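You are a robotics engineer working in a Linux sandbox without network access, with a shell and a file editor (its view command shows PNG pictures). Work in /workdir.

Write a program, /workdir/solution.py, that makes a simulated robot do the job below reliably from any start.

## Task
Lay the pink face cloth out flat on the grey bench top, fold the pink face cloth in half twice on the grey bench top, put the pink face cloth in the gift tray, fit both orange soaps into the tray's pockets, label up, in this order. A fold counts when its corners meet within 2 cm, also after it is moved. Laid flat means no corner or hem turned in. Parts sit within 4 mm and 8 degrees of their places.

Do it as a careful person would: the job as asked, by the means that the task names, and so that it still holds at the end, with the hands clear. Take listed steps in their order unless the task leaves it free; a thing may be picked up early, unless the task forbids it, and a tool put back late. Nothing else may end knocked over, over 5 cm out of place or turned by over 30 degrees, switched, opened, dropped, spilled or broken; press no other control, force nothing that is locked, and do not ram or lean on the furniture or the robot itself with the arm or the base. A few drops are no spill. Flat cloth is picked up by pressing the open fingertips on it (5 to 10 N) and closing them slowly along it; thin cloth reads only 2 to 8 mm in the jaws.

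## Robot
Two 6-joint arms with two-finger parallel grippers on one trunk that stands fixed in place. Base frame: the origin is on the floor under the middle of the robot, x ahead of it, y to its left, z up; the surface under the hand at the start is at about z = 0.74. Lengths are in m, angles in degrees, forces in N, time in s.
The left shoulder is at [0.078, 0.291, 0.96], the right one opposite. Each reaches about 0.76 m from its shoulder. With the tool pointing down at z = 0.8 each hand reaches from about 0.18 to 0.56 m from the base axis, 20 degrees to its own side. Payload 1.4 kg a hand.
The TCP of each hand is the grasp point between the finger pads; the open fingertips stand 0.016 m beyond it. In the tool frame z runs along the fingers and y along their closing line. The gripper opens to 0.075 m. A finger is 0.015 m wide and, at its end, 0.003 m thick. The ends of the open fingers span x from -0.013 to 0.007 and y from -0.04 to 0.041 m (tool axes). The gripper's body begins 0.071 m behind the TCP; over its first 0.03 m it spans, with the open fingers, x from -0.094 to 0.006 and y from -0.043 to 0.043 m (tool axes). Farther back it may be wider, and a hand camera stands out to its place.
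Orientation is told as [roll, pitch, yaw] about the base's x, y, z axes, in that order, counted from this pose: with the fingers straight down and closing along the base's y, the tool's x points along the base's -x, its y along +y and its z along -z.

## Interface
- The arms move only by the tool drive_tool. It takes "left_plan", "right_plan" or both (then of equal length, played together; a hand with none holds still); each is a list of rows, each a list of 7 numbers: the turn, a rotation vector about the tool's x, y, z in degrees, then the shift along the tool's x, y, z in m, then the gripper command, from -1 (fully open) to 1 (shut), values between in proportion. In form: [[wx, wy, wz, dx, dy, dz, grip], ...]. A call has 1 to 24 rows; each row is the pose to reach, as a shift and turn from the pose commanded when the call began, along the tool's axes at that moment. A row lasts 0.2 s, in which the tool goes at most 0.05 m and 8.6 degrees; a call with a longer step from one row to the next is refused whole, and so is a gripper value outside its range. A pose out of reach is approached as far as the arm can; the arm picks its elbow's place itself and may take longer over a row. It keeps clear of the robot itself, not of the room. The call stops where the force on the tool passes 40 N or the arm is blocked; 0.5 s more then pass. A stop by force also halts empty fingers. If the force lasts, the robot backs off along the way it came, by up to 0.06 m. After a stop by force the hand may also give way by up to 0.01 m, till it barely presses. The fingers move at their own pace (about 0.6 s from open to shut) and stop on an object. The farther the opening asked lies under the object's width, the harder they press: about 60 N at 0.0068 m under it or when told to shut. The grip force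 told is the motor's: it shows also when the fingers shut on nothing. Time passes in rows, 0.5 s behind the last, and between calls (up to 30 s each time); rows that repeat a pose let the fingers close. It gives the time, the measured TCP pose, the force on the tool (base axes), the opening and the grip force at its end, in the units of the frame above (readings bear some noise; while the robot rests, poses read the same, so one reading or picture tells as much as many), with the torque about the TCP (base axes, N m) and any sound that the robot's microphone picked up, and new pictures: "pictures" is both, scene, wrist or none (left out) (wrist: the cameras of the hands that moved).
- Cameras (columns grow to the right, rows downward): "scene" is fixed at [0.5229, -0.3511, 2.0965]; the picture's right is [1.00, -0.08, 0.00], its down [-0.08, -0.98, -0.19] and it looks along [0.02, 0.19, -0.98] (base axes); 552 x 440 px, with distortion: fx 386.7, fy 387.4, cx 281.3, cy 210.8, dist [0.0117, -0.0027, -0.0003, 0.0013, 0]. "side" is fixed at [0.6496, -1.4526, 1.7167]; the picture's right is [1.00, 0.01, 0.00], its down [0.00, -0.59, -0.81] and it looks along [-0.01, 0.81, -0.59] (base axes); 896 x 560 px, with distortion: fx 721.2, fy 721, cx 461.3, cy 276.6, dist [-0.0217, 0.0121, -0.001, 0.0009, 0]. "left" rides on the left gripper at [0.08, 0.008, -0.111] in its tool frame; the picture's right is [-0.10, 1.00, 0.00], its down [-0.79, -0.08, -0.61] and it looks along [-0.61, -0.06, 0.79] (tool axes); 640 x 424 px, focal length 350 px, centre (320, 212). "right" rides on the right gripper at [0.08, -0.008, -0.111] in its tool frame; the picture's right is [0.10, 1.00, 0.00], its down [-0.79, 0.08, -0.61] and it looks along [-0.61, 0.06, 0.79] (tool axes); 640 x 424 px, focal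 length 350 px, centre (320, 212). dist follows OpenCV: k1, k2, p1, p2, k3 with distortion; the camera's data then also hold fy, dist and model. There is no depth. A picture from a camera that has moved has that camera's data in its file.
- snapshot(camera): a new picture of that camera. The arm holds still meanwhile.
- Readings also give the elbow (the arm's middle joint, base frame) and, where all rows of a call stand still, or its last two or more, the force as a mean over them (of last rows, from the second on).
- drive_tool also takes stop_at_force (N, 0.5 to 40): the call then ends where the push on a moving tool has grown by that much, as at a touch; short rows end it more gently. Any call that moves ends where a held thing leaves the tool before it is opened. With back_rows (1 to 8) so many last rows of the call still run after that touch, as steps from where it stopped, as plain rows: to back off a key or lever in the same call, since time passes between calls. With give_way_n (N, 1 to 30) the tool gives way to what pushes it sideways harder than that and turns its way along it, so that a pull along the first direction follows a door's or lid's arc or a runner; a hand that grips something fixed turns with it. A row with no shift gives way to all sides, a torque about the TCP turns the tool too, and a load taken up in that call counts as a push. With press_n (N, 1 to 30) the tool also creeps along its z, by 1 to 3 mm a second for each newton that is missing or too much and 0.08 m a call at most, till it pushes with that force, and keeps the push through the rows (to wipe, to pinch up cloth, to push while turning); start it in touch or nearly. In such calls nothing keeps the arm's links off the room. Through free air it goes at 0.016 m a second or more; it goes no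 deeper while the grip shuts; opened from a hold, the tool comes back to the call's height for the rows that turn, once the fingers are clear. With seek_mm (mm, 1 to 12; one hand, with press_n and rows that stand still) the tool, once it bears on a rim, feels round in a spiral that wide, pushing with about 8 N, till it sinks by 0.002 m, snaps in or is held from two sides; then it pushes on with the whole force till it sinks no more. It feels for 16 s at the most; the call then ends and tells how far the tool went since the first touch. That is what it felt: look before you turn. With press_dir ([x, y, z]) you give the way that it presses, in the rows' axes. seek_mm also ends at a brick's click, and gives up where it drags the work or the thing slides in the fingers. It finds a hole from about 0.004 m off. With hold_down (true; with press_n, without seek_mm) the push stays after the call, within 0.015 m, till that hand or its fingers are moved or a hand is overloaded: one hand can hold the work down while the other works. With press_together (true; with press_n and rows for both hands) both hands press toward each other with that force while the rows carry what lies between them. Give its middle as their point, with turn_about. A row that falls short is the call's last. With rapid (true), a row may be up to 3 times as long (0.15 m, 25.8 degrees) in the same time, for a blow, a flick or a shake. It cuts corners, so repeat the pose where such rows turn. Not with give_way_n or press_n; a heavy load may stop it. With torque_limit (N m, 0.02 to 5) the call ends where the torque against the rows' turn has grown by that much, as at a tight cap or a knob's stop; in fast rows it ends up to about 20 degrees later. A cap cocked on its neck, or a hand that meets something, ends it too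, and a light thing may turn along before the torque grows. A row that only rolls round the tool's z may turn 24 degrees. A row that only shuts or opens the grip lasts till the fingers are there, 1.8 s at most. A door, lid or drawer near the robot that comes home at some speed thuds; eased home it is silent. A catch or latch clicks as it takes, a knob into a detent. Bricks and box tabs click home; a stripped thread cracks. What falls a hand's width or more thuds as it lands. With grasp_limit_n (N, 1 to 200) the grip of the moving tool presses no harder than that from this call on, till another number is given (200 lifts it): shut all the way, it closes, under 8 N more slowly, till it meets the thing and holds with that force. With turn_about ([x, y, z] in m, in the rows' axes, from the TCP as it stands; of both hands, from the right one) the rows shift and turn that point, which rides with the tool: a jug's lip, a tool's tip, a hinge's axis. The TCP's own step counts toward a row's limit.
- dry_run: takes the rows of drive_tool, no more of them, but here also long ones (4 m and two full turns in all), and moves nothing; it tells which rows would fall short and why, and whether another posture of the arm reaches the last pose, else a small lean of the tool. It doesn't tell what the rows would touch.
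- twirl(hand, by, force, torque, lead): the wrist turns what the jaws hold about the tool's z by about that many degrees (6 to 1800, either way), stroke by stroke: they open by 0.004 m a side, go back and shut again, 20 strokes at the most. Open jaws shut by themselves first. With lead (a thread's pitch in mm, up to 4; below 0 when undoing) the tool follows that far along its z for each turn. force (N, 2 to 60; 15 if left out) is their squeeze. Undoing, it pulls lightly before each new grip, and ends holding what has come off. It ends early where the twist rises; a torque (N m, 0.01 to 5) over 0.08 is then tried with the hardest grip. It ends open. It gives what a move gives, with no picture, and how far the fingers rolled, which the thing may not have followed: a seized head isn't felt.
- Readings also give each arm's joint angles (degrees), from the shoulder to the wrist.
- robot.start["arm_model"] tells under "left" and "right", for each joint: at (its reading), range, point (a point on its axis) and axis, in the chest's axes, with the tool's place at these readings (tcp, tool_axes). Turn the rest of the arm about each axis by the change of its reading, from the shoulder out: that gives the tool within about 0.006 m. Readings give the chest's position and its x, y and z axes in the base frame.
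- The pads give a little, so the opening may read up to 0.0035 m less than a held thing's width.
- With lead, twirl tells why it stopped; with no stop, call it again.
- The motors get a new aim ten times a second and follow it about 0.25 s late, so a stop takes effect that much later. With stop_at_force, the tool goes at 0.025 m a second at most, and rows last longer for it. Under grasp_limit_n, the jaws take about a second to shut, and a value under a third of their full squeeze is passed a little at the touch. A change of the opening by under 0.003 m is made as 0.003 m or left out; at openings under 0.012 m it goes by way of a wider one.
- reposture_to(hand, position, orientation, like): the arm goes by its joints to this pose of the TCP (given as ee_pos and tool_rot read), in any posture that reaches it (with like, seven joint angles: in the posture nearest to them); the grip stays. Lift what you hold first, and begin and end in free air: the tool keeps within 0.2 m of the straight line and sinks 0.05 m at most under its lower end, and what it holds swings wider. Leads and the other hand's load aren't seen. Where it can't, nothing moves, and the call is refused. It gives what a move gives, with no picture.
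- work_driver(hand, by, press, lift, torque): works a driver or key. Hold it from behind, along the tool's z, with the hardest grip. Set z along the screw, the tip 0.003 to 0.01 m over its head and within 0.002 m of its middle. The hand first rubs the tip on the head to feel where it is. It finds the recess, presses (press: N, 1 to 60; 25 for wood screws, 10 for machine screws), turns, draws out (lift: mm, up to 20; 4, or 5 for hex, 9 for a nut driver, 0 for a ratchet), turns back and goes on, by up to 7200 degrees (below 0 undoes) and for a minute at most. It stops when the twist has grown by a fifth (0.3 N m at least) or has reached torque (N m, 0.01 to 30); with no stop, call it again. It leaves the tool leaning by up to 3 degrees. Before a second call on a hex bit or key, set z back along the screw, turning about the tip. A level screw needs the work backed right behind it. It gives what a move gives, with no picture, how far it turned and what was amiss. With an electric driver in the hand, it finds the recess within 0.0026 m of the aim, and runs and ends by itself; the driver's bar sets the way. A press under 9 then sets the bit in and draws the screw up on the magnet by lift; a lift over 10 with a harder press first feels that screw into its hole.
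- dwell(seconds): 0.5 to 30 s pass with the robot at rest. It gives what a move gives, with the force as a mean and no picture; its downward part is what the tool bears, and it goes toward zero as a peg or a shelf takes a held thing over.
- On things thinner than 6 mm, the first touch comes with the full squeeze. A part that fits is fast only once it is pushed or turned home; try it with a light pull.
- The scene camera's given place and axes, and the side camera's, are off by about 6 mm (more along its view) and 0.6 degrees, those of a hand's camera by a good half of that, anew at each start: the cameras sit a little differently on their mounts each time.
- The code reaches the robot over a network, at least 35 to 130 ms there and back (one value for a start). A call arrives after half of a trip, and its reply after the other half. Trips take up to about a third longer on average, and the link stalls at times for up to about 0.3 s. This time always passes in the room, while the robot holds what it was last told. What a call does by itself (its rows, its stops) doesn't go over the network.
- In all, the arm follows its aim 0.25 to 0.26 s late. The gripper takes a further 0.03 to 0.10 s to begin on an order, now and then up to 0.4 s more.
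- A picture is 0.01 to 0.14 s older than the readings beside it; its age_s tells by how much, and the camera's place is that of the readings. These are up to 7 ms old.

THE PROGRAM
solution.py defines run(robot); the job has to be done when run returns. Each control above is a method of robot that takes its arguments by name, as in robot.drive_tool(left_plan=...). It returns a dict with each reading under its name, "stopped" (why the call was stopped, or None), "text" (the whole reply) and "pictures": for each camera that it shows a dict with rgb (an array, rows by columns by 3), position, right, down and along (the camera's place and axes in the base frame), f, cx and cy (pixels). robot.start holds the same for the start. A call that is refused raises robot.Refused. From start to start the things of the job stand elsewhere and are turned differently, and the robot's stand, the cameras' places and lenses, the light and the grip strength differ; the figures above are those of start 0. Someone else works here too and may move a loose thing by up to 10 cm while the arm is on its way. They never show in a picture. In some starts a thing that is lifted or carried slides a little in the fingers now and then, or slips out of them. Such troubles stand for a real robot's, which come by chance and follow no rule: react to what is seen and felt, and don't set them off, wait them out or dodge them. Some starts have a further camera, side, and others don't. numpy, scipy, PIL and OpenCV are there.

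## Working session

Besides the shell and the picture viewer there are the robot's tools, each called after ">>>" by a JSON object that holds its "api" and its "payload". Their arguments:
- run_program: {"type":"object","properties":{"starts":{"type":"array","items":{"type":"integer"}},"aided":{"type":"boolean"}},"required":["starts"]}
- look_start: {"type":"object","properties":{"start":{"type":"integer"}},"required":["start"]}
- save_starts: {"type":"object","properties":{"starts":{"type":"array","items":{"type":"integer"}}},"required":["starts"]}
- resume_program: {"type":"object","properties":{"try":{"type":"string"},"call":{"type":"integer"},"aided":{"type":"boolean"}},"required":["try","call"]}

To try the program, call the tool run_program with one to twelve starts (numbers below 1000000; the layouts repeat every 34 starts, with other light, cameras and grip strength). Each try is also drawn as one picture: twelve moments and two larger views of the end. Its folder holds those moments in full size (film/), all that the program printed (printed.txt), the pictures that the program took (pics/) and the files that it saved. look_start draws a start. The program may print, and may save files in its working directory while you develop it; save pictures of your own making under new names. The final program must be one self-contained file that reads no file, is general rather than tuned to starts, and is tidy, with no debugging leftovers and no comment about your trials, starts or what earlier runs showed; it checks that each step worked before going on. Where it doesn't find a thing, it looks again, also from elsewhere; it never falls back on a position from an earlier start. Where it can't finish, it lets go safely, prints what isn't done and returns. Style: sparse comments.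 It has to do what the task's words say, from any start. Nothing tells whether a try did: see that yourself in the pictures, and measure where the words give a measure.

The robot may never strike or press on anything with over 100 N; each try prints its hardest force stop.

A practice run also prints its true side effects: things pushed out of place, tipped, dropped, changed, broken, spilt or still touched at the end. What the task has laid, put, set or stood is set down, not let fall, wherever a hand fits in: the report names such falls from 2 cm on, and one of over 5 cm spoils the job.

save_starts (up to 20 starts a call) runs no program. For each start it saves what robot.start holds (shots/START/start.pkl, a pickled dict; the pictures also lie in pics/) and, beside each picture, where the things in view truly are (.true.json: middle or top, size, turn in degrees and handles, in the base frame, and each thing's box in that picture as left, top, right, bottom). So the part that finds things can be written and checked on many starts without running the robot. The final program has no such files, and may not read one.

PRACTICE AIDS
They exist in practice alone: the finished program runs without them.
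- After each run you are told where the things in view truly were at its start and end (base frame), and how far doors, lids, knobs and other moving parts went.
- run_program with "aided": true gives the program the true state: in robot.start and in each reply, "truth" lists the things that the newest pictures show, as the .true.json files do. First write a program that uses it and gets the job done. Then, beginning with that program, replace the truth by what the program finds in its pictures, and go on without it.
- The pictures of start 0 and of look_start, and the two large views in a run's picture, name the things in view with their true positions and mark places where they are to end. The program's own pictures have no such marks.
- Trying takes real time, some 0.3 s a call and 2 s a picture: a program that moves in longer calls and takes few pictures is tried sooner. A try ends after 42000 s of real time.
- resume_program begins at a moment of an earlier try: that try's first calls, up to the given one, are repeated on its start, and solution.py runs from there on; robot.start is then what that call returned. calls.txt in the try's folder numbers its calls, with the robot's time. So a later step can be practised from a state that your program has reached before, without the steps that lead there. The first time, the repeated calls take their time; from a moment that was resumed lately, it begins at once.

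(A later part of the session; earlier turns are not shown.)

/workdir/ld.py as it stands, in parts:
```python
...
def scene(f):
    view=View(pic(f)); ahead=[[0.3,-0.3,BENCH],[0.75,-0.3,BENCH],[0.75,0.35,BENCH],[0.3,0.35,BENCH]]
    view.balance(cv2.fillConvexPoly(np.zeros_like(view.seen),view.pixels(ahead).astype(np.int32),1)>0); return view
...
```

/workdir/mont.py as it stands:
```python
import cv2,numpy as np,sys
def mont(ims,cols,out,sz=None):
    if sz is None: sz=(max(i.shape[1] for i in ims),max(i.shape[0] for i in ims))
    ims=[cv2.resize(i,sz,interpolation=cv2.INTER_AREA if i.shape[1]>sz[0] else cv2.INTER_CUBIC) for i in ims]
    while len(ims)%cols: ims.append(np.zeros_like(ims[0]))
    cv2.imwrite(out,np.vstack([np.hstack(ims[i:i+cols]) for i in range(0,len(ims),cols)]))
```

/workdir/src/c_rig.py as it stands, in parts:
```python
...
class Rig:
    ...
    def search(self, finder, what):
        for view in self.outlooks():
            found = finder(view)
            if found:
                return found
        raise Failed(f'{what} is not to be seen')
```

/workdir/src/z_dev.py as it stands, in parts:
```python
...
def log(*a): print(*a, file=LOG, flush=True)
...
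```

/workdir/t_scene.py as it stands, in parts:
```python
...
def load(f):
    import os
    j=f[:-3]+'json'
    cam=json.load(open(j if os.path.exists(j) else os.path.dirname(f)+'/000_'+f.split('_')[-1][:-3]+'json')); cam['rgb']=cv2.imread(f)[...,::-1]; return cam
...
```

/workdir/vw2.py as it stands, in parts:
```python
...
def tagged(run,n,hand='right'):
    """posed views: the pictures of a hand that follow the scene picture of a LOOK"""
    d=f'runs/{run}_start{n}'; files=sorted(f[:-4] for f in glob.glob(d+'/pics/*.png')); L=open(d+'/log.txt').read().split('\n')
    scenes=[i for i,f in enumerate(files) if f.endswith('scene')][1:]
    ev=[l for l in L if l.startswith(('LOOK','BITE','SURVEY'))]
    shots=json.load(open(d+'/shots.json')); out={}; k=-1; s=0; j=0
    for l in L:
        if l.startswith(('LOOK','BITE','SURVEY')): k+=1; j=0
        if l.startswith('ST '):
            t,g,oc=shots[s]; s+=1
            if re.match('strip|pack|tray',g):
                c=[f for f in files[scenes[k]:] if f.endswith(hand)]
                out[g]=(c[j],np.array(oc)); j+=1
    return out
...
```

View /workdir/v/m0.png

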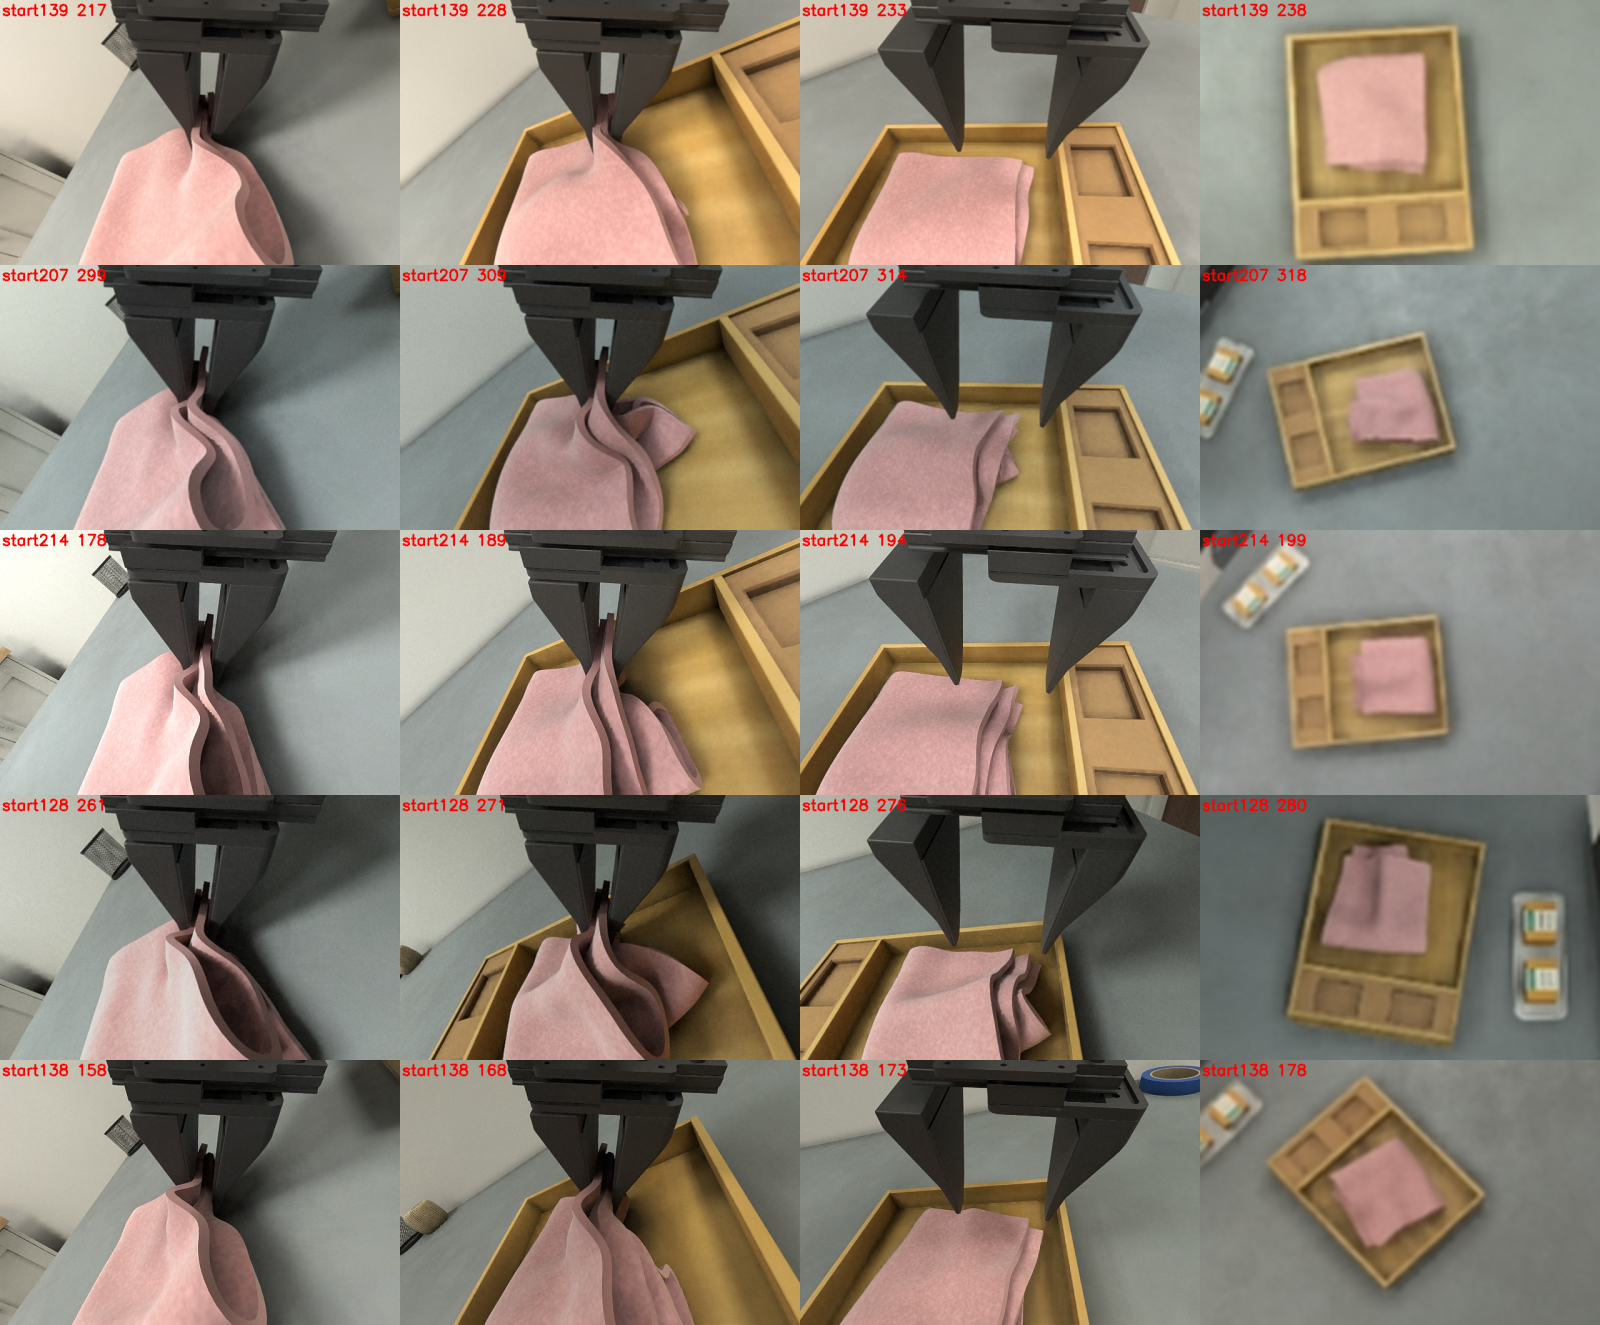

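```bash
cd /workdir; cat > r20.py <<'E'
import re,glob,sys,numpy as np
def nums(s): return [float(x) for x in re.findall(r'-?\d+\.?\d*',s)]
def st(l):
    m=re.search(r'B\[(.*?)\] C\[(.*?)\] D\[(.*?)\] max=(\d+) z \[(.*?)\] A \[(.*?)\] top (\d+)',l)
    return None if not m else dict(v=nums(m[1])+nums(m[2])+nums(m[3]),mx=int(m[4]),z=nums(m[5]),A=nums(m[6]),top=int(m[7]))
rows=[]
for r in sys.argv[1:]:
  for f in sorted(glob.glob(f'runs/{r}_start*/log.txt')):
    L=open(f).read().split('\n'); cur=None; last=None
    for l in L:
        if l.startswith('ST fold2') or l.startswith('ST stow') and cur is None: last=st(l) or last
        if l=='STOW': cur=dict(name=f.split('/')[1].replace('_start','_'),bench=last,car=[],again=0)
        elif cur is not None:
            if l.startswith('  plans'): cur['plan']=min(eval(l[7:]))[1:] if eval(l[7:]) else None
            if l.startswith('NOTE again'): cur['again']+=1
            if l.startswith('  gauge'): cur['g']=nums(l)
            if l.startswith('  LEVEL'): cur['lv']=nums(l)[1:]
            if l.startswith('  pinch'): cur['ez']=nums(l.split('e=')[1])[2]; cur['w']=nums(l.split('w=')[1])[0]*1000; cur['roll']=nums(l.split('rot=')[1])
            if l.startswith('  carry'): cur['car'].append((nums(l.split('e=')[1])[:3],nums(l.split('w=')[1])[0]*1000,nums(l.split('rot=')[1])[:3]))
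            if l.startswith('ST held'): cur['held']=st(l)
            if l.startswith('ST down'): cur['down']=st(l); cur['dn']=cur['car'][-1]
            if l.startswith('ST stow'): cur['fin']=last=st(l)
            if l.startswith('BED'):
                cur['bed']=nums(l)
                if cur.get('down') and cur['bench']: rows.append(cur)
                cur=None
if __name__=='__main__':
  f=lambda v:' '.join(f'{int(round(x)):3d}' for x in v)
  for c in sorted(rows,key=lambda c:c['fin']['mx']):
    print(f"{c['name']:8s} bench {f(c['bench']['v'])} | fin {f(c['fin']['v'])} mx {c['fin']['mx']:2d} top {c['fin']['top']} | w {c['w']:4.1f} {c['dn'][1]:4.1f} ez {c['ez']:4.1f} in {c['g'][0]:4.1f} sd {c['g'][1]:4.1f} zA {c['held']['z'][0]:2.0f} {c['down']['z'][0]:2.0f} p{c['plan']} yaw {c['dn'][2][2]:4.0f} ar {c['bed'][4]}")
E
python3 r20.py 046 047 050
```

```text
047_129  bench  -6   1  -4   3   8   6 | fin  -3   0  -3   1  11  -3 mx 14 top 49 | w 11.2 10.2 ez  3.3 in -0.4 sd -0.1 zA  2 29 p(0, 180) yaw  -21 ar 0.246
047_131  bench -19  13 -11  10 -10  31 | fin  -4  -2   3  -8   4   6 mx 14 top 48 | w  8.3  7.8 ez  4.9 in -1.6 sd  3.5 zA  3 28 p(2, 270) yaw  -91 ar 0.254
050_140  bench -13   9 -13   8  -4   8 | fin  -8   6 -12   8  -9   7 mx 14 top 46 | w 11.2 10.3 ez  7.7 in  3.6 sd -1.2 zA  4 26 p(8, 180) yaw    5 ar 0.253
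047_130  bench -14  11 -12   9  -5  11 | fin  -8  12 -11  11  -7   6 mx 15 top 42 | w  8.6  8.1 ez  4.9 in -2.6 sd  5.9 zA  9 38 p(8, 270) yaw  -79 ar 0.255
050_206  bench -14   4  -9   6  -2   7 | fin  -8  -8 -12  -9  -9 -10 mx 15 top 45 | w  8.4  8.0 ez  4.9 in -1.1 sd  1.6 zA  9 32 p(12, 270) yaw  -18 ar 0.258
046_104  bench -12   1 -14  10  -1  18 | fin -11  -3  -9  -1   5   0 mx 16 top 47 | w  9.6  9.2 ez  3.6 in -3.7 sd  0.3 zA  3 29 p(10, 270) yaw  -17 ar 0.26
046_113  bench -11   7  -8  17   5  17 | fin  -3  -1  -8   8   5   1 mx 16 top 49 | w 10.4  9.9 ez  1.4 in -3.2 sd -0.8 zA  3 25 p(10, 180) yaw    7 ar 0.257
047_124  bench  -8   2 -11   5   3  17 | fin  -7   3 -11  10   5  14 mx 16 top 44 | w  8.3  7.9 ez  6.3 in -3.8 sd -1.3 zA  5 37 p(2, 270) yaw  -36 ar 0.275
047_127  bench  -5  -2  -6   6   8   3 | fin   1  -7  -3   3  12  -2 mx 16 top 45 | w 10.0  9.5 ez  8.2 in -2.3 sd -3.5 zA  3 27 p(2, 270) yaw    1 ar 0.249
047_132  bench  -4  -5  -4  -1  13   7 | fin  -3  -5 -13   4   3   3 mx 16 top 44 | w 10.4  9.6 ez  8.8 in  0.0 sd  0.2 zA  5 30 p(16, 0) yaw    3 ar 0.258
050_137  bench -10   0 -11   4   2   2 | fin  -4  -8 -11   2   5  -3 mx 16 top 44 | w  9.3  8.7 ez 10.8 in -4.3 sd  0.5 zA  3 28 p(6, 180) yaw   -0 ar 0.247
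050_138  bench -11   6 -10   4   0  -4 | fin   4   0  -5   1   7 -10 mx 16 top 48 | w 10.9 10.4 ez  3.9 in  0.7 sd  3.0 zA  3 26 p(12, 270) yaw  -18 ar 0.266
050_205  bench -10   2 -11   2   3   4 | fin  -3  -9  -3  -4  11 -11 mx 16 top 44 | w 10.0  8.9 ez 10.4 in -2.7 sd -1.6 zA  6 31 p(12, 180) yaw   -3 ar 0.26
046_122  bench  -9   4  -8  14   5  11 | fin   0  -5  -2   1  13  -7 mx 17 top 50 | w  9.9  9.6 ez  2.9 in -1.7 sd  3.0 zA  3 26 p(12, 180) yaw   -1 ar 0.249
047_134  bench -10   8 -10   9   4   1 | fin  -8  11  -9  10   4  -2 mx 17 top 47 | w  9.1  8.6 ez  4.2 in -1.7 sd  0.5 zA  3 21 p(4, 270) yaw  -21 ar 0.265
046_121  bench -12   6   0   3   1   7 | fin  -9   7   7   3   9   4 mx 18 top 54 | w  9.0  8.6 ez  7.8 in  2.8 sd -1.8 zA  3 30 p(0, 0) yaw  -20 ar 0.254
046_123  bench -17   6  -8   2  -6  18 | fin   6 -14   6 -17  10  -7 mx 18 top 52 | w  8.3  7.8 ez  7.0 in -2.9 sd  0.5 zA  4 31 p(0, 180) yaw  -18 ar 0.244
046_106  bench -12  10 -10  16   0  18 | fin -16 -11 -13 -12  -1 -11 mx 19 top 47 | w  9.0  8.6 ez  8.3 in -2.3 sd  3.0 zA  3  9 p(6, 180) yaw    4 ar 0.263
046_108  bench  -5   0  -3  -3  14  -7 | fin  -1  -3   0  -4  14 -13 mx 19 top 47 | w 10.4 10.1 ez 10.7 in  1.4 sd -0.2 zA  6 19 p(8, 270) yaw    7 ar 0.259
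047_126  bench  -2   5   0   2  14  -2 | fin   6  -1   3   2  18  -5 mx 19 top 42 | w 10.2  9.9 ez  1.4 in -4.4 sd -1.0 zA  3 28 p(6, 180) yaw  -75 ar 0.249
046_110  bench  -7  -1  -5   2  11  -5 | fin   2  -3   0   2  17  -9 mx 20 top 47 | w 11.3 10.8 ez  0.1 in  0.2 sd  4.5 zA  3 28 p(0, 270) yaw  -18 ar 0.256
046_112  bench  -8   9  -9  12   4   6 | fin  -8   5  -9   6   7  -6 mx 20 top 49 | w 11.8 10.4 ez  8.1 in  0.2 sd -1.6 zA  3 21 p(6, 180) yaw  -50 ar 0.256
047_135  bench -15  10 -12  12  -7  12 | fin  -8  11 -12  16  -8  14 mx 20 top 43 | w  8.6  8.1 ez  9.5 in -2.3 sd  1.9 zA  9 39 p(4, 180) yaw  -33 ar 0.282
050_131  bench -12  13  -7  20  -5  21 | fin   0  10   9  19   9  16 mx 21 top 44 | w  8.8  8.6 ez  4.4 in -1.4 sd  2.1 zA  4 42 p(12, 0) yaw   -7 ar 0.288
050_213  bench -17  12  -8  -5  -5   9 | fin -12  18 -11  -1  -9   6 mx 22 top 47 | w 10.6  8.7 ez  2.9 in  1.9 sd -2.5 zA  3 27 p(38, 270) yaw   10 ar 0.266
050_207  bench  -8   5  -8   9   6  12 | fin -22   5 -24   0 -10  -1 mx 24 top 56 | w  9.0  8.1 ez 10.6 in -1.1 sd -0.3 zA  3 26 p(8, 180) yaw  -52 ar 0.224
050_214  bench -10   7  -7   3   4  -1 | fin -14   9 -10   2   4  -8 mx 24 top 49 | w 10.1  9.5 ez  7.7 in -1.3 sd  0.6 zA  3 30 p(4, 180) yaw  -52 ar 0.26
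046_119  bench  -8   3  -7   8   8  -1 | fin -22  -2 -24  -7 -12 -20 mx 25 top 65 | w 10.0  9.3 ez 16.8 in  1.1 sd -0.4 zA  6 20 p(18, 270) yaw  -10 ar 0.218
050_125  bench  -3   2  -1   9  13  -9 | fin  -6   4  -5   9   7 -13 mx 25 top 50 | w  9.2  8.4 ez  7.2 in -4.0 sd  1.0 zA  3 20 p(14, 180) yaw  -50 ar 0.259
050_128  bench  -8   6  -8   9   5   6 | fin  -8   5   0   1  15  -8 mx 26 top 61 | w 10.0  9.2 ez  5.8 in -4.2 sd  2.4 zA  4 29 p(12, 0) yaw  -16 ar 0.238
046_107  bench  -1  -5   1 -15  25 -21 | fin  -7  -6  -6 -15  11 -30 mx 32 top 47 | w 11.0  9.9 ez  4.3 in  1.1 sd -5.1 zA  8 33 p(14, 180) yaw  -29 ar 0.255
050_139  bench  -9   4 -12  -8  -2  -2 | fin -16  -2 -30 -12 -19 -15 mx 32 top 45 | w  8.4  8.0 ez 12.8 in -1.5 sd  2.8 zA  9 26 p(6, 180) yaw  -52 ar 0.251
046_115  bench -16   8 -10  11  14  11 | fin -11   8 -16   8  21 -10 mx 41 top 51 | w 10.5  9.9 ez  4.0 in  2.5 sd  2.5 zA  4 25 p(12, 180) yaw    2 ar 0.243
```

```bash
cd /workdir; cat > hv.py <<'E'
import cv2,sys,glob,json,numpy as np,re
from mont import mont
ims=[]
for d in sorted(glob.glob(f'runs/{sys.argv[1]}_start*')):
    fs=sorted(glob.glob(d+'/pics/*.png'))
    names=[f.split('/')[-1] for f in fs]
    # scene picture between right pictures
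    k=[i for i in range(2,len(fs)-3) if 'scene' in names[i] and all('right' in names[j] for j in (i-1,i-2,i-3,i+1,i+2)) and 'scene' in names[i+3]]
    if not k: continue
    for i in (k[0],k[0]+3):
        im=cv2.imread(fs[i])
        if i==k[0]:
            j=cv2.imread(fs[k[0]+3]); h=cv2.blur(cv2.cvtColor(j,cv2.COLOR_BGR2LAB)[...,1].astype(np.float32),(15,15)); y,x=np.unravel_index(h.argmax(),h.shape)
        im=cv2.resize(cv2.getRectSubPix(im,(120,100),(float(x),float(y))),(360,300),interpolation=cv2.INTER_CUBIC)
        cv2.putText(im,d.split('start')[1],(3,24),0,0.8,(0,0,255),2); ims.append(im)
mont(ims,6,'v/m0.png',(280,233))
E
python3 hv.py 050; ls runs/050_start139/film
```

```text
00_0s.png
01_20s.png
02_40s.png
03_56s.png
04_77s.png
05_109s.png
06_132s.png
07_165s.png
08_193s.png
09_227s.png
10_265s.png
11_279s.png
```

View /workdir/v/m0.png

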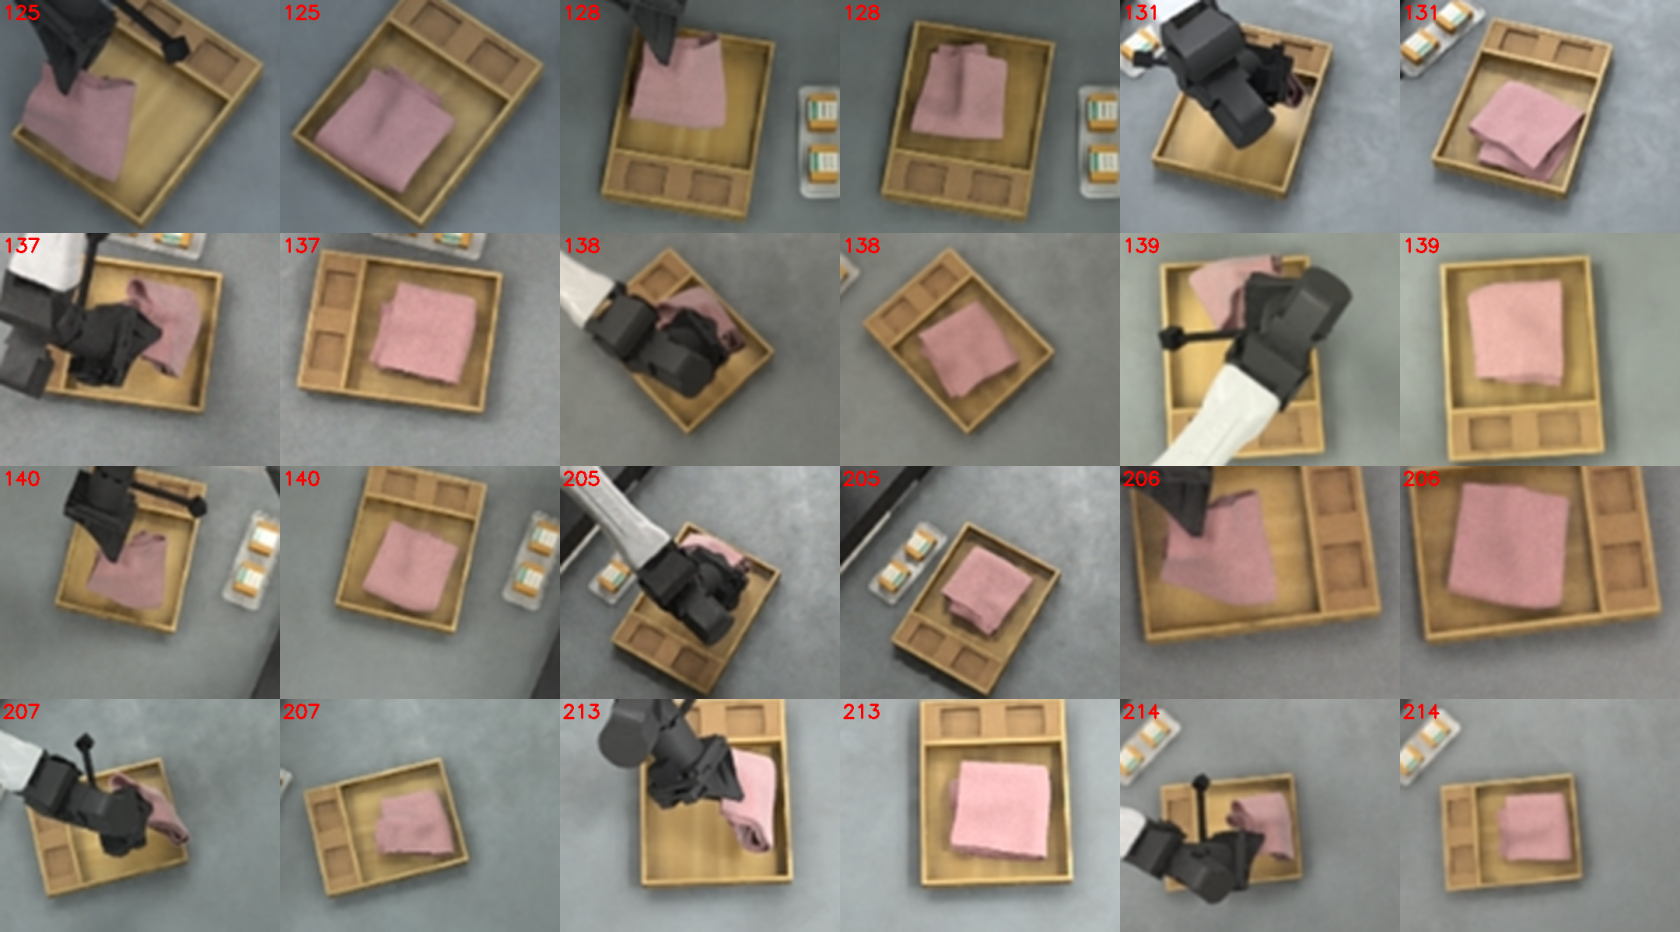

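```bash
cd /workdir; python3 -c "
import json,glob
f=sorted(glob.glob('shots/*/pics/*scene.true.json'))[0]
for t in json.load(open(f)) if isinstance(json.load(open(f)),list) else json.load(open(f))['things']:
    if 'cloth' in t['name'] or 'tray' in t['name']: print(t)
"; cat src/b_vision.py; cat fake.py | head -80
```

```text
{'name': 'pink face cloth', 'centre': [0.621, 0.231, 0.757], 'corners': [[0.518, 0.279, 0.751], [0.547, 0.137, 0.75], [0.745, 0.176, 0.755], [0.671, 0.289, 0.757]], 'top_z': 0.791, 'own_corners': [[0.614, 0.257, 0.742], [0.493, 0.218, 0.745], [0.547, 0.137, 0.75], [0.703, 0.164, 0.743]], 'lies_open': 0.41, 'box': [263, 108, 333, 154]}
{'name': 'gift tray', 'top': [0.548, -0.199, 0.745], 'size': [0.194, 0.194], 'yaw': 151.0}
{'name': 'wooden gift tray', 'centre': [0.521, -0.184, 0.756], 'size': [0.268, 0.206, 0.032], 'yaw': 151.0, 'tilt': 0, 'foot_top_z': [0.74, 0.772], 'box': [232, 199, 327, 285]}
{'name': 'white soap tray', 'centre': [0.275, -0.274, 0.744], 'size': [0.17, 0.066, 0.008], 'yaw': -98.0, 'tilt': 0, 'foot_top_z': [0.74, 0.748], 'box': [199, 248, 222, 300]}
# ---------------------------------------------------------------- pictures

# Corners of a finger in the tool frame, y counted outward from its pad.
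FINGER = np.array([[0.008, 0, 0.016], [0.008, 0.003, 0.016], [-0.013, 0, 0.016], [-0.013, 0.003, 0.016],
                   [0.007, 0.025, -0.05], [0.007, -0.001, -0.05], [-0.05, -0.001, -0.05],
                   [-0.04, 0.028, -0.05], [0.007, 0.025, -0.075]])
HOUSING = np.array([[x, y, z] for x in (0.006, -0.09) for y in (-0.046, 0.046) for z in (-0.056, -0.1)])


class View:
    """A picture with its camera, and its colours as measured against the grey bench."""

    def __init__(self, picture):
        self.rgb = np.asarray(picture['rgb'], np.float32)
        self.at = np.array(picture['position'], float)
        u, _, vt = np.linalg.svd([picture['right'], picture['down'], picture['along']])
        self.axes = u @ vt
        self.K = np.array([[picture['f'], 0, picture['cx']],
                           [0, picture.get('fy') or picture['f'], picture['cy']], [0, 0, 1.0]])
        self.dist = np.array(np.zeros(5) if picture.get('dist') is None else picture['dist'], float)
        self.seen = np.ones(self.rgb.shape[:2], np.uint8)
        self.grey = None

    def pixels(self, points):
        c = (np.asarray(points, float) - self.at) @ self.axes.T
        depth = np.maximum(c[..., 2], 1e-3)
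        x, y = c[..., 0] / depth, c[..., 1] / depth
        k1, k2, p1, p2, k3 = self.dist
        r2 = np.minimum(x * x + y * y, 2.0)
        g = 1 + r2 * (k1 + r2 * (k2 + r2 * k3))
        x, y = x * g + 2 * p1 * x * y + p2 * (r2 + 2 * x * x), y * g + p1 * (r2 + 2 * y * y) + 2 * p2 * x * y
        return np.stack([self.K[0, 0] * x + self.K[0, 2], self.K[1, 1] * y + self.K[1, 2]], -1)

    def hide(self, points):
        hull = cv2.convexHull(self.pixels(points).astype(np.int32))
        cv2.fillConvexPoly(self.seen, hull, 0)
        cv2.polylines(self.seen, [hull], True, 0, 4)

    def hide_gripper(self, p, R, width):
        for part in [HOUSING] + [(FINGER + [0, width / 2, 0]) * [1, s, 1] for s in (1, -1)]:
            self.hide(p + part @ R.T)

    def hide_pink(self):
        r, g, b = cv2.split(cv2.blur(self.rgb, (5, 5)) / self.grey)
        pink = (r > 1.1 * g) & (g - b < 0.03 * g + 0.4 * (r - g))
        pink = cv2.morphologyEx(pink.astype(np.uint8), cv2.MORPH_OPEN, np.ones((7, 7), np.uint8))
        self.seen[cv2.dilate(pink, np.ones((9, 9), np.uint8)) > 0] = 0

    def mount_error(self, p, R, width):
        """How far the camera sits from its given place, in tool axes, going by the fingertips."""
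        ends = p + np.array([[0.007, s * (width / 2 + 0.0016), TIP] for s in (1, -1)]) @ R.T
        grey = cv2.GaussianBlur(self.rgb.mean(2), (0, 0), 0.8)
        found = []
        for u, v in self.pixels(ends).astype(int):
            window = grey[v - 30:v + 40, u - 32:u + 33]
            dark, bright = np.percentile(window, (4, 60))
            labels = cv2.connectedComponents((window < (dark + bright) / 2).astype(np.uint8))[1]
            rows, columns = np.nonzero(labels == np.bincount(labels[-1], minlength=2)[1:].argmax() + 1)
            if bright < 1.6 * dark or not len(rows) or rows.min() < 3:
                return None
            end = columns[rows < rows.min() + 3]
            if np.ptp(end) > 14:
                return None
            found.append([u - 32 + end.mean(), v - 30 + rows.min() - 0.5])
        fit = least_squares(lambda d: (self.pixels(ends - R @ d) - found).ravel(), np.zeros(3), x_scale=0.001)
        return fit.x if abs(fit.fun).max() < 4 and norm(fit.x) < 0.015 else None

    def balance(self, region=None):
        """Take the commonest nearly colourless tone as the bench's grey."""
        rgb = cv2.blur(self.rgb, (5, 5))
        use = (self.seen > 0) if region is None else region
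        px = rgb[use & (rgb.max(2) < 250) & (rgb.min(2) > 45)][::3]
        ab = np.log(px[:, [0, 2]] / px[:, 1:2])
        plain = (ab[:, 0] < 0.12) & (abs(ab[:, 1] + 0.03) < 0.18) & (ab[:, 0] > -0.22)
        self.grey = np.median(px[plain], 0) if plain.sum() > 200 else np.full(3, 160.0)


class Patch:
    """A view redrawn from straight above on a level plane; columns run along x, rows along y."""

    def __init__(self, view, low, high, res, z=BENCH + 0.003):
        self.low, self.res = np.array(low, float), res
        xs, ys = np.meshgrid(np.arange(low[0], high[0], res), np.arange(low[1], high[1], res))
        uv = view.pixels(np.stack([xs, ys, np.full_like(xs, z)], -1)).astype(np.float32)
        rgb = cv2.remap(view.rgb, uv, None, cv2.INTER_LINEAR, borderMode=cv2.BORDER_REPLICATE)
        self.seen = cv2.remap(view.seen, uv, None, cv2.INTER_NEAREST) > 0
        self.xy = np.stack([xs, ys], -1)
        rgb = cv2.GaussianBlur(rgb, (0, 0), 0.8)
        self.glare = rgb[..., 0] > 249
        rgb = rgb * (view.grey[1] / view.grey)
        self.light = rgb[..., 1] / view.grey[1]
        self.red = (rgb[..., 0] - rgb[..., 1]) / (rgb[..., 1] + 12)
        self.yellow = (rgb[..., 1] - rgb[..., 2]) / (rgb[..., 1] + 12)
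        self.rgb = rgb  #DEV

    def place(self, px):
        return self.low + np.asarray(px, float) * self.res

    def pink(self):
        level = np.where(self.yellow < 0.03 + 0.4 * self.red, self.red, 0).astype(np.float32)
        size = int(0.03 / self.res) | 1
        smooth = cv2.blur(level, (size // 5 | 1, size // 5 | 1))
        peak = cv2.dilate(smooth, np.ones((size, size), np.uint8))
        # The cloth is the first thing to be overexposed, and then loses its colour.
        mask = (level > np.clip(0.5 * peak, 0.06, 0.17)) | (self.glare & (self.yellow < 0.09))
        mask &= self.seen & (self.light > 0.2)
        return cv2.morphologyEx(mask.astype(np.uint8), cv2.MORPH_OPEN, np.ones((3, 3), np.uint8))

    def wood(self):
        return ramp(self.yellow, 0.08, 0.18) * ramp(self.red, -0.08, -0.02) * self.seen

    def mean_over(self, level, yaw, *boxes):
        """At each place, the mean level in boxes (x, y, half length, half width) turned by yaw."""
        half = int(max(math.hypot(abs(x) + a, abs(y) + b) for x, y, a, b in boxes) / self.res) + 2
        xy = np.stack(np.meshgrid(*[np.arange(-half, half + 1) * self.res] * 2), -1)
        u, v = xy @ heading(yaw), xy @ heading(yaw + 90)
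        kernel = sum(np.clip(0.5 + np.minimum(a - abs(u - x), b - abs(v - y)) / self.res, 0, 1)
                     for x, y, a, b in boxes)
        return cv2.filter2D(level.astype(np.float32), -1, kernel / kernel.sum(), borderType=cv2.BORDER_CONSTANT)


def ramp(level, start, end):
    return np.clip((level - start) / (end - start), 0, 1)


def fit_line(points):
    middle = points.mean(0)
    return middle, np.linalg.svd(points - middle, full_matrices=False)[2][0]


def crossing(a, b):
    return a[0] + a[1] * np.linalg.solve(np.c_[a[1], -b[1]], b[0] - a[0])[0]


class Corner:
    def __init__(self, index, xy, inward, angle):
        self.index, self.xy, self.inward, self.angle = index, xy, inward, angle


class Outline:
    """The cloth's silhouette: points 2 mm apart, anticlockwise, and its corners."""

    STEP = 0.002

    def __init__(self, points):
        if cv2.contourArea(points.astype(np.float32), True) < 0:
            points = points[::-1]
        points = sum(np.roll(points, k, 0) for k in range(-2, 3)) / 5
        ring = np.vstack([points, points[:1]])
        run = np.r_[0, np.cumsum(np.linalg.norm(np.diff(ring, axis=0), axis=1))]
        at = np.arange(0, run[-1], self.STEP)
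        self.points = np.c_[np.interp(at, run, ring[:, 0]), np.interp(at, run, ring[:, 1])]
        m = cv2.moments((self.points * 1000).astype(np.float32))
        self.area = m['m00'] / 1e6
        self.centre = np.array([m['m10'], m['m01']]) / m['m00'] / 1000
        self.corners = self.find_corners()

    def stretch(self, a, b):
        return self.points[np.arange(a, b + 1) % len(self.points)]

    def find_corners(self):
        pts = self.points
        ahead = np.roll(pts, -14, 0) - np.roll(pts, -3, 0)
        behind = np.roll(pts, 3, 0) - np.roll(pts, 14, 0)
        bend = wrap(np.degrees(np.arctan2(ahead[:, 1], ahead[:, 0]) - np.arctan2(behind[:, 1], behind[:, 0])))
        bend = sum(np.roll(bend, k) for k in range(-3, 4)) / 7
        peak = np.max([np.roll(bend, k) for k in range(-12, 13)], 0)
        corners = []
        for i in np.flatnonzero((bend >= peak) & (bend > 38)):
            inward = unit(unit(ahead[i]) - unit(behind[i]))
            near = self.stretch(i - 6, i + 6)
            k = int(np.argmin(near @ inward))
            corners.append(Corner(i + k - 6, near[k], inward, 180 - bend[i]))
        return corners

    def between(self, a, b):
        return self.stretch(a.index, a.index + (b.index - a.index) % len(self.points))

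    def bulge(self, a, b):
        """How far the outline strays from the straight line from corner a on to corner b."""
        return float(abs((self.between(a, b) - a.xy) @ left_of(unit(b.xy - a.xy))).max())

    def quad(self):
        """The four crossings of the sides of the enclosing rectangle, each side fitted by itself."""
        box = cv2.boxPoints(cv2.minAreaRect((self.points * 1000).astype(np.float32))) / 1000
        if cv2.contourArea(box.astype(np.float32), True) < 0:
            box = box[::-1]
        ends = [int(np.argmin(np.linalg.norm(self.points - c, axis=1))) for c in box]
        lines = []
        for a, b in zip(ends, ends[1:] + ends[:1]):
            side = self.stretch(a, a + (b - a) % len(self.points))
            lines.append(fit_line(side[len(side) // 10:len(side) - len(side) // 10]))
        return np.array([crossing(lines[i - 1], lines[i]) for i in range(4)])

    def is_like(self, other):
        return np.linalg.norm(self.points[::5, None] - other.points, axis=2).min(1).mean() < 0.005

    def is_flat(self):
        if self.area < 0.955 * CLOTH ** 2:
            return False
        quad = self.quad()
        sides = np.linalg.norm(quad - np.roll(quad, 1, 0), axis=1)
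        cut = max(np.linalg.norm(self.points - c, axis=1).min() for c in quad)
        return sides.min() > 0.955 * CLOTH and cut < 0.011

    def is_folded(self, length, width):
        """Whether it is about a rectangle of these shares of the cloth's side."""
        if not -0.02 < self.area / CLOTH ** 2 - length * width < 0.075:
            return False
        quad = self.quad()
        sides = np.sort(np.linalg.norm(quad - np.roll(quad, 1, 0), axis=1))
        return abs(sides - 0.01 - CLOTH * np.repeat([width, length], 2)).max() < 0.035


def find_cloth(view):
    patch = Patch(view, (0.05, -0.85), (1.0, 0.95), 0.0015)
    mask = cv2.morphologyEx(patch.pink(), cv2.MORPH_CLOSE, np.ones((3, 3), np.uint8))
    contours = cv2.findContours(mask, cv2.RETR_EXTERNAL, cv2.CHAIN_APPROX_NONE)[0]
    best, most = None, 0.03
    for contour in contours:
        if 0.006 < cv2.contourArea(contour) * patch.res ** 2 < 1.4 * CLOTH ** 2:
            inside = cv2.drawContours(np.zeros_like(mask), [contour], 0, 1, -1) > 0
            pinkness = np.percentile(patch.red[inside] - patch.yellow[inside], 80)
            if pinkness > most:
                best, most = contour, pinkness
    return None if best is None else Outline(patch.place(best[:, 0]))


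def match_outline(view, points, xy, radius, search, z):
    """Where a hand camera sees the stretch of the outline round xy: the shift, or None."""
    res, half = 0.001, 1.5 * radius + search
    patch = Patch(view, xy - half, xy + half, res, BENCH + z)
    sample = np.where(patch.seen, 2.0 * patch.pink() - 1, 0)
    pad = int(search / res)
    drawn = np.zeros(np.add(sample.shape, 2 * pad), np.uint8)
    cv2.fillPoly(drawn, [np.round(((points - patch.low) / res + pad) * 8).astype(np.int32)], 1, shift=3)
    drawn = 2 * drawn.astype(np.float32) - 1
    shifts = (pad - np.stack(np.meshgrid(np.arange(2 * pad + 1), np.arange(2 * pad + 1)), -1)) * res
    shift = np.zeros(2)
    for spread in (max(radius, 0.8 * search), radius, radius):
        weight = np.exp(-((patch.xy - xy - shift) ** 2).sum(-1) / (2 * spread ** 2)) * patch.seen
        if (weight * (sample > 0)).sum() < 0.03 * weight.sum():
            return None
        score = cv2.matchTemplate(drawn, (sample * weight / weight.sum()).astype(np.float32), cv2.TM_CCORR)
        best = np.unravel_index(np.argmax(score - 0.015 * (shifts ** 2).sum(-1) / search ** 2), score.shape)
        shift = shifts[best]
    DBG['match'] = round(float(score[best]), 2)  #DEV
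    return shift if score[best] > 0.7 and abs(shift).max() < search else None


def span_of(view, xy, way, out, heights):
    """The length of a fold's lower part from its free end to its crease, along the side near xy; or None."""
    span = 0.0
    for ahead, z in zip((way, -way), heights):
        patch = Patch(view, xy - 0.17, xy + 0.17, 0.0008, BENCH + z)
        mask = cv2.morphologyEx(patch.pink(), cv2.MORPH_CLOSE, np.ones((5, 5), np.uint8))
        contours = cv2.findContours(mask, cv2.RETR_EXTERNAL, cv2.CHAIN_APPROX_NONE)[0]
        if not contours:
            return None
        x, y = np.array([ahead, out]) @ (patch.place(max(contours, key=cv2.contourArea)[:, 0]) - xy).T
        end = abs(y - 0.015) < 0.05
        end &= x > x[end].max(initial=0) - 0.02
        depth = y[end].max(initial=0) - y
        lane = end & (depth > 0.025) & (depth < 0.06)
        if not lane.any():
            return None
        span += np.median(x[lane])
    return span
# dry check: kinematic robot with a painted flat cloth
import pickle,json,sys,numpy as np,cv2
G={}; exec(open('solution.py').read(),G); globals().update({k:v for k,v in G.items() if not k.startswith('__')})
import os
SEQ=eval(os.environ.get('SEQ','[0,1,2,3,4]'))
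class Fake:
    class Refused(Exception): pass
    def __init__(s,n):
        s.start=pickle.load(open(f'shots/{n}/start.pkl','rb')); s.start['truth']=json.load(open(f'shots/{n}/pics/000_scene.true.json'))['things']; s.st=dict(s.start); s.looks=0
        s.polys=[None,[(.54,.28),(.30,.27),(.29,.02),(.46,.04),(.53,.15)],[(.575,.283),(.31,.283),(.31,.018),(.575,.018)],[(.47,.283),(.335,.283),(.335,.018),(.47,.018)],[(.47,.15),(.335,.15),(.335,.018),(.47,.018)],[(.415,.128),(.28,.128),(.28,-.008),(.415,-.008)]]
        v=View(s.start['pictures']['scene']); v.balance(); o=find_cloth(v); s.polys[0]=o.points; t=find_tray(v); G['find_tray']=lambda view,*a:t; s.polys.append(points_of(t,BED+np.array([[1,1,0],[-1,1,0],[-1,-1,0],[1,-1,0]])*0.068)[:,:2])
    def paint(s,cam):
        cam=dict(cam); im=np.full(cam['rgb'].shape,150,np.uint8); P=np.array(s.polys[SEQ[min(max(s.looks-1,0),len(SEQ)-1)]]); P=np.vstack([np.linspace(a,b,30) for a,b in zip(P,np.roll(P,-1,0))])
        cv2.fillPoly(im,[np.clip(View(cam).pixels(np.c_[P,np.full(len(P),0.743)]),-5000,5000).astype(np.int32)],(220,160,162)); cam['rgb']=im; return cam
    def drive_tool(s,**k):
        s.st=dict(s.st); s.st['text']=''; s.st['pictures']={}
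        for h in('left','right'):
            if h+'_plan' in k:
                rows=np.array(k[h+'_plan']); assert len(rows)<=24
                assert np.linalg.norm(np.diff(np.vstack([np.zeros(3),rows[:,3:6]]),axis=0),axis=1).max()<=(0.15 if k.get("rapid") else 0.05)
                R=Rot.from_euler('xyz',s.st[h+'_tool_rot'],degrees=True).as_matrix()@DOWN; r=rows[-1]
                p=np.array(s.st[h+'_ee_pos'])+R@r[3:6]; R=R@Rot.from_rotvec(r[:3],degrees=True).as_matrix()
                s.st[h+'_ee_pos']=list(p); s.st[h+'_tool_rot']=list(Rot.from_matrix(R@DOWN).as_euler('xyz',degrees=True))
                s.st[h+'_width']=max(float(os.environ.get("W",0.008)),(1-r[6])/2*SPAN); s.st[h+'_finger_force']=50*(r[6]>0.9)
                if k.get('pictures'):
                    g=SIGN[h]; A=np.array([[-0.10*g,1,0],[-.79,-.08*g,-.61],[-.61,-.06*g,.79]])@R.T
                    s.st['pictures'][h]=s.paint(dict(s.start['pictures'][h],position=p+R@[0.08,0.008*g,-0.111],right=A[0],down=A[1],along=A[2]))
        s.st['time_s']+=0.2*len(rows)+0.6
        return s.st
    def reposture_to(s,hand,position,orientation):
        s.st=dict(s.st); s.st[hand+'_ee_pos']=position; s.st[hand+'_tool_rot']=orientation; return s.st
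    def dry_run(s,**k):
        assert all(len(v)<=24 for v in k.values()); return dict(text='every row is in reach')
    def snapshot(s,camera):
        s.looks+=camera=='scene'; return dict(truth=s.start['truth'],text='',pictures={camera:s.paint(s.start['pictures'][camera])})
for n in map(int,sys.argv[1:]):
    f=Fake(n); G['run'](f); print(n,f.st['time_s'])
```

```bash
cd /workdir; cat > r21.py <<'E'
import sys,numpy as np
sys.argv=['',*sys.argv[1:]]
from r20 import rows
np.set_printoptions(precision=1,suppress=True,linewidth=200)
def pairs(v):
    B,C,D=np.array(v).reshape(3,2); return np.r_[B,C-D,D,C-B,C,D-B]
names='BAx BAy CDx CDy DAx DAy CBx CBy CAx CAy DBx DBy'.split()
b=np.array([pairs(c['bench']['v']) for c in rows]); f=np.array([pairs(c['fin']['v']) for c in rows])
h=np.array([pairs(c['held']['v']) for c in rows]); d=np.array([pairs(c['down']['v']) for c in rows])
print(len(rows))
for i,n in enumerate(names):
    k=np.polyfit(b[:,i],f[:,i],1); r=f[:,i]-np.polyval(k,b[:,i])
    print(f'{n} bench {b[:,i].mean():5.1f} {b[:,i].std():4.1f} held {h[:,i].mean():5.1f} {h[:,i].std():4.1f} down {d[:,i].mean():5.1f} {d[:,i].std():4.1f} fin {f[:,i].mean():5.1f} {f[:,i].std():4.1f} slope {k[0]:.2f} res {r.std():.1f}')
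X={'ez':[c['ez'] for c in rows],'w':[c['w'] for c in rows],'dw':[c['w']-c['dn'][1] for c in rows],'in':[c['g'][0] for c in rows],'side':[c['g'][1] for c in rows],'pitch':[c['plan'][0] for c in rows],'yaw':[c['dn'][2][2] for c in rows],'dnz':[c['dn'][0][2] for c in rows],'top':[c['fin']['top'] for c in rows],'area':[c['bed'][4] for c in rows],'step':[c['lv'][1] for c in rows],'trim':[c['lv'][2] for c in rows]}
print('     ',' '.join(f'{n:>5s}' for n in names))
for k,x in X.items():
    print(f'{k:5s}',' '.join(f'{np.corrcoef(x,f[:,i]-np.polyval(np.polyfit(b[:,i],f[:,i],1),b[:,i]))[0,1]:5.2f}' for i in range(12)))
E
python3 r21.py 046 047 050
```

```text
33
BAx bench  -9.9  4.4 held   2.7  4.4 down   5.6  5.9 fin  -6.4  6.8 slope 0.22 res 6.8
BAy bench   4.9  4.7 held  -0.3  5.7 down  -2.4  6.3 fin   0.7  7.4 slope 0.89 res 6.1
CDx bench -11.5  5.6 held  -6.6  6.3 down  -6.7  5.3 fin -11.7  7.0 slope 1.11 res 3.3
CDy bench  -0.5  7.7 held   1.7  8.1 down   2.7  8.4 fin   5.0  7.5 slope 0.89 res 3.1
DAx bench   3.7  7.5 held  -2.8  6.5 down   2.9  7.7 fin   4.3  9.6 slope 0.64 res 8.3
DAy bench   6.4 10.0 held  -0.2  9.1 down  -3.0  8.6 fin  -3.8  9.8 slope 0.67 res 7.1
CBx bench   2.1  3.5 held -12.1  4.8 down  -9.4  4.4 fin  -1.0  5.6 slope 0.89 res 4.7
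CBy bench   1.0  6.0 held   1.9  5.2 down   2.1  5.4 fin   0.4  6.4 slope 0.83 res 4.1
CAx bench  -7.8  3.9 held  -9.4  6.1 down  -3.8  8.0 fin  -7.4  8.6 slope 0.92 res 7.9
CAy bench   5.8  7.1 held   1.6  6.5 down  -0.3  6.9 fin   1.1  8.3 slope 0.61 res 7.1
DBx bench  13.6  4.7 held  -5.5  6.0 down  -2.6  5.5 fin  10.7  7.3 slope 1.06 res 5.4
DBy bench   1.5  8.2 held   0.2  8.0 down  -0.6  8.5 fin  -4.6  9.0 slope 0.89 res 5.2
        BAx   BAy   CDx   CDy   DAx   DAy   CBx   CBy   CAx   CAy   DBx   DBy
ez    -0.53 -0.10  0.14 -0.11 -0.52 -0.14  0.00 -0.11 -0.48 -0.19 -0.06 -0.02
w      0.12  0.25  0.03  0.25  0.12  0.00 -0.03  0.07 -0.07  0.20 -0.00 -0.09
dw    -0.26  0.32  0.13  0.21 -0.25  0.03 -0.02 -0.20 -0.25  0.10 -0.09 -0.25
in    -0.19  0.28  0.11  0.15 -0.20  0.04 -0.15 -0.16 -0.21  0.09 -0.23 -0.19
side   0.09 -0.17 -0.30  0.01  0.12 -0.12 -0.14 -0.09  0.14 -0.10  0.04 -0.09
pitch -0.24  0.27  0.22  0.21 -0.33 -0.03 -0.17 -0.26 -0.29  0.06 -0.29 -0.31
yaw    0.09 -0.09 -0.02  0.01  0.09 -0.06 -0.09  0.08  0.03 -0.03 -0.05  0.04
dnz    0.01  0.14 -0.15 -0.04 -0.11  0.36 -0.22  0.18  0.00  0.23 -0.13  0.19
top   -0.43  0.03 -0.11  0.08 -0.10 -0.44  0.30 -0.72 -0.20 -0.36  0.31 -0.62
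area   0.35  0.15  0.09 -0.14  0.23  0.51  0.07  0.47  0.40  0.43 -0.02  0.45
step  -0.42 -0.03  0.15  0.00 -0.49 -0.19 -0.12 -0.10 -0.49 -0.21 -0.17 -0.06
trim  -0.41 -0.05  0.14 -0.00 -0.49 -0.19 -0.13 -0.09 -0.49 -0.21 -0.18 -0.05
```

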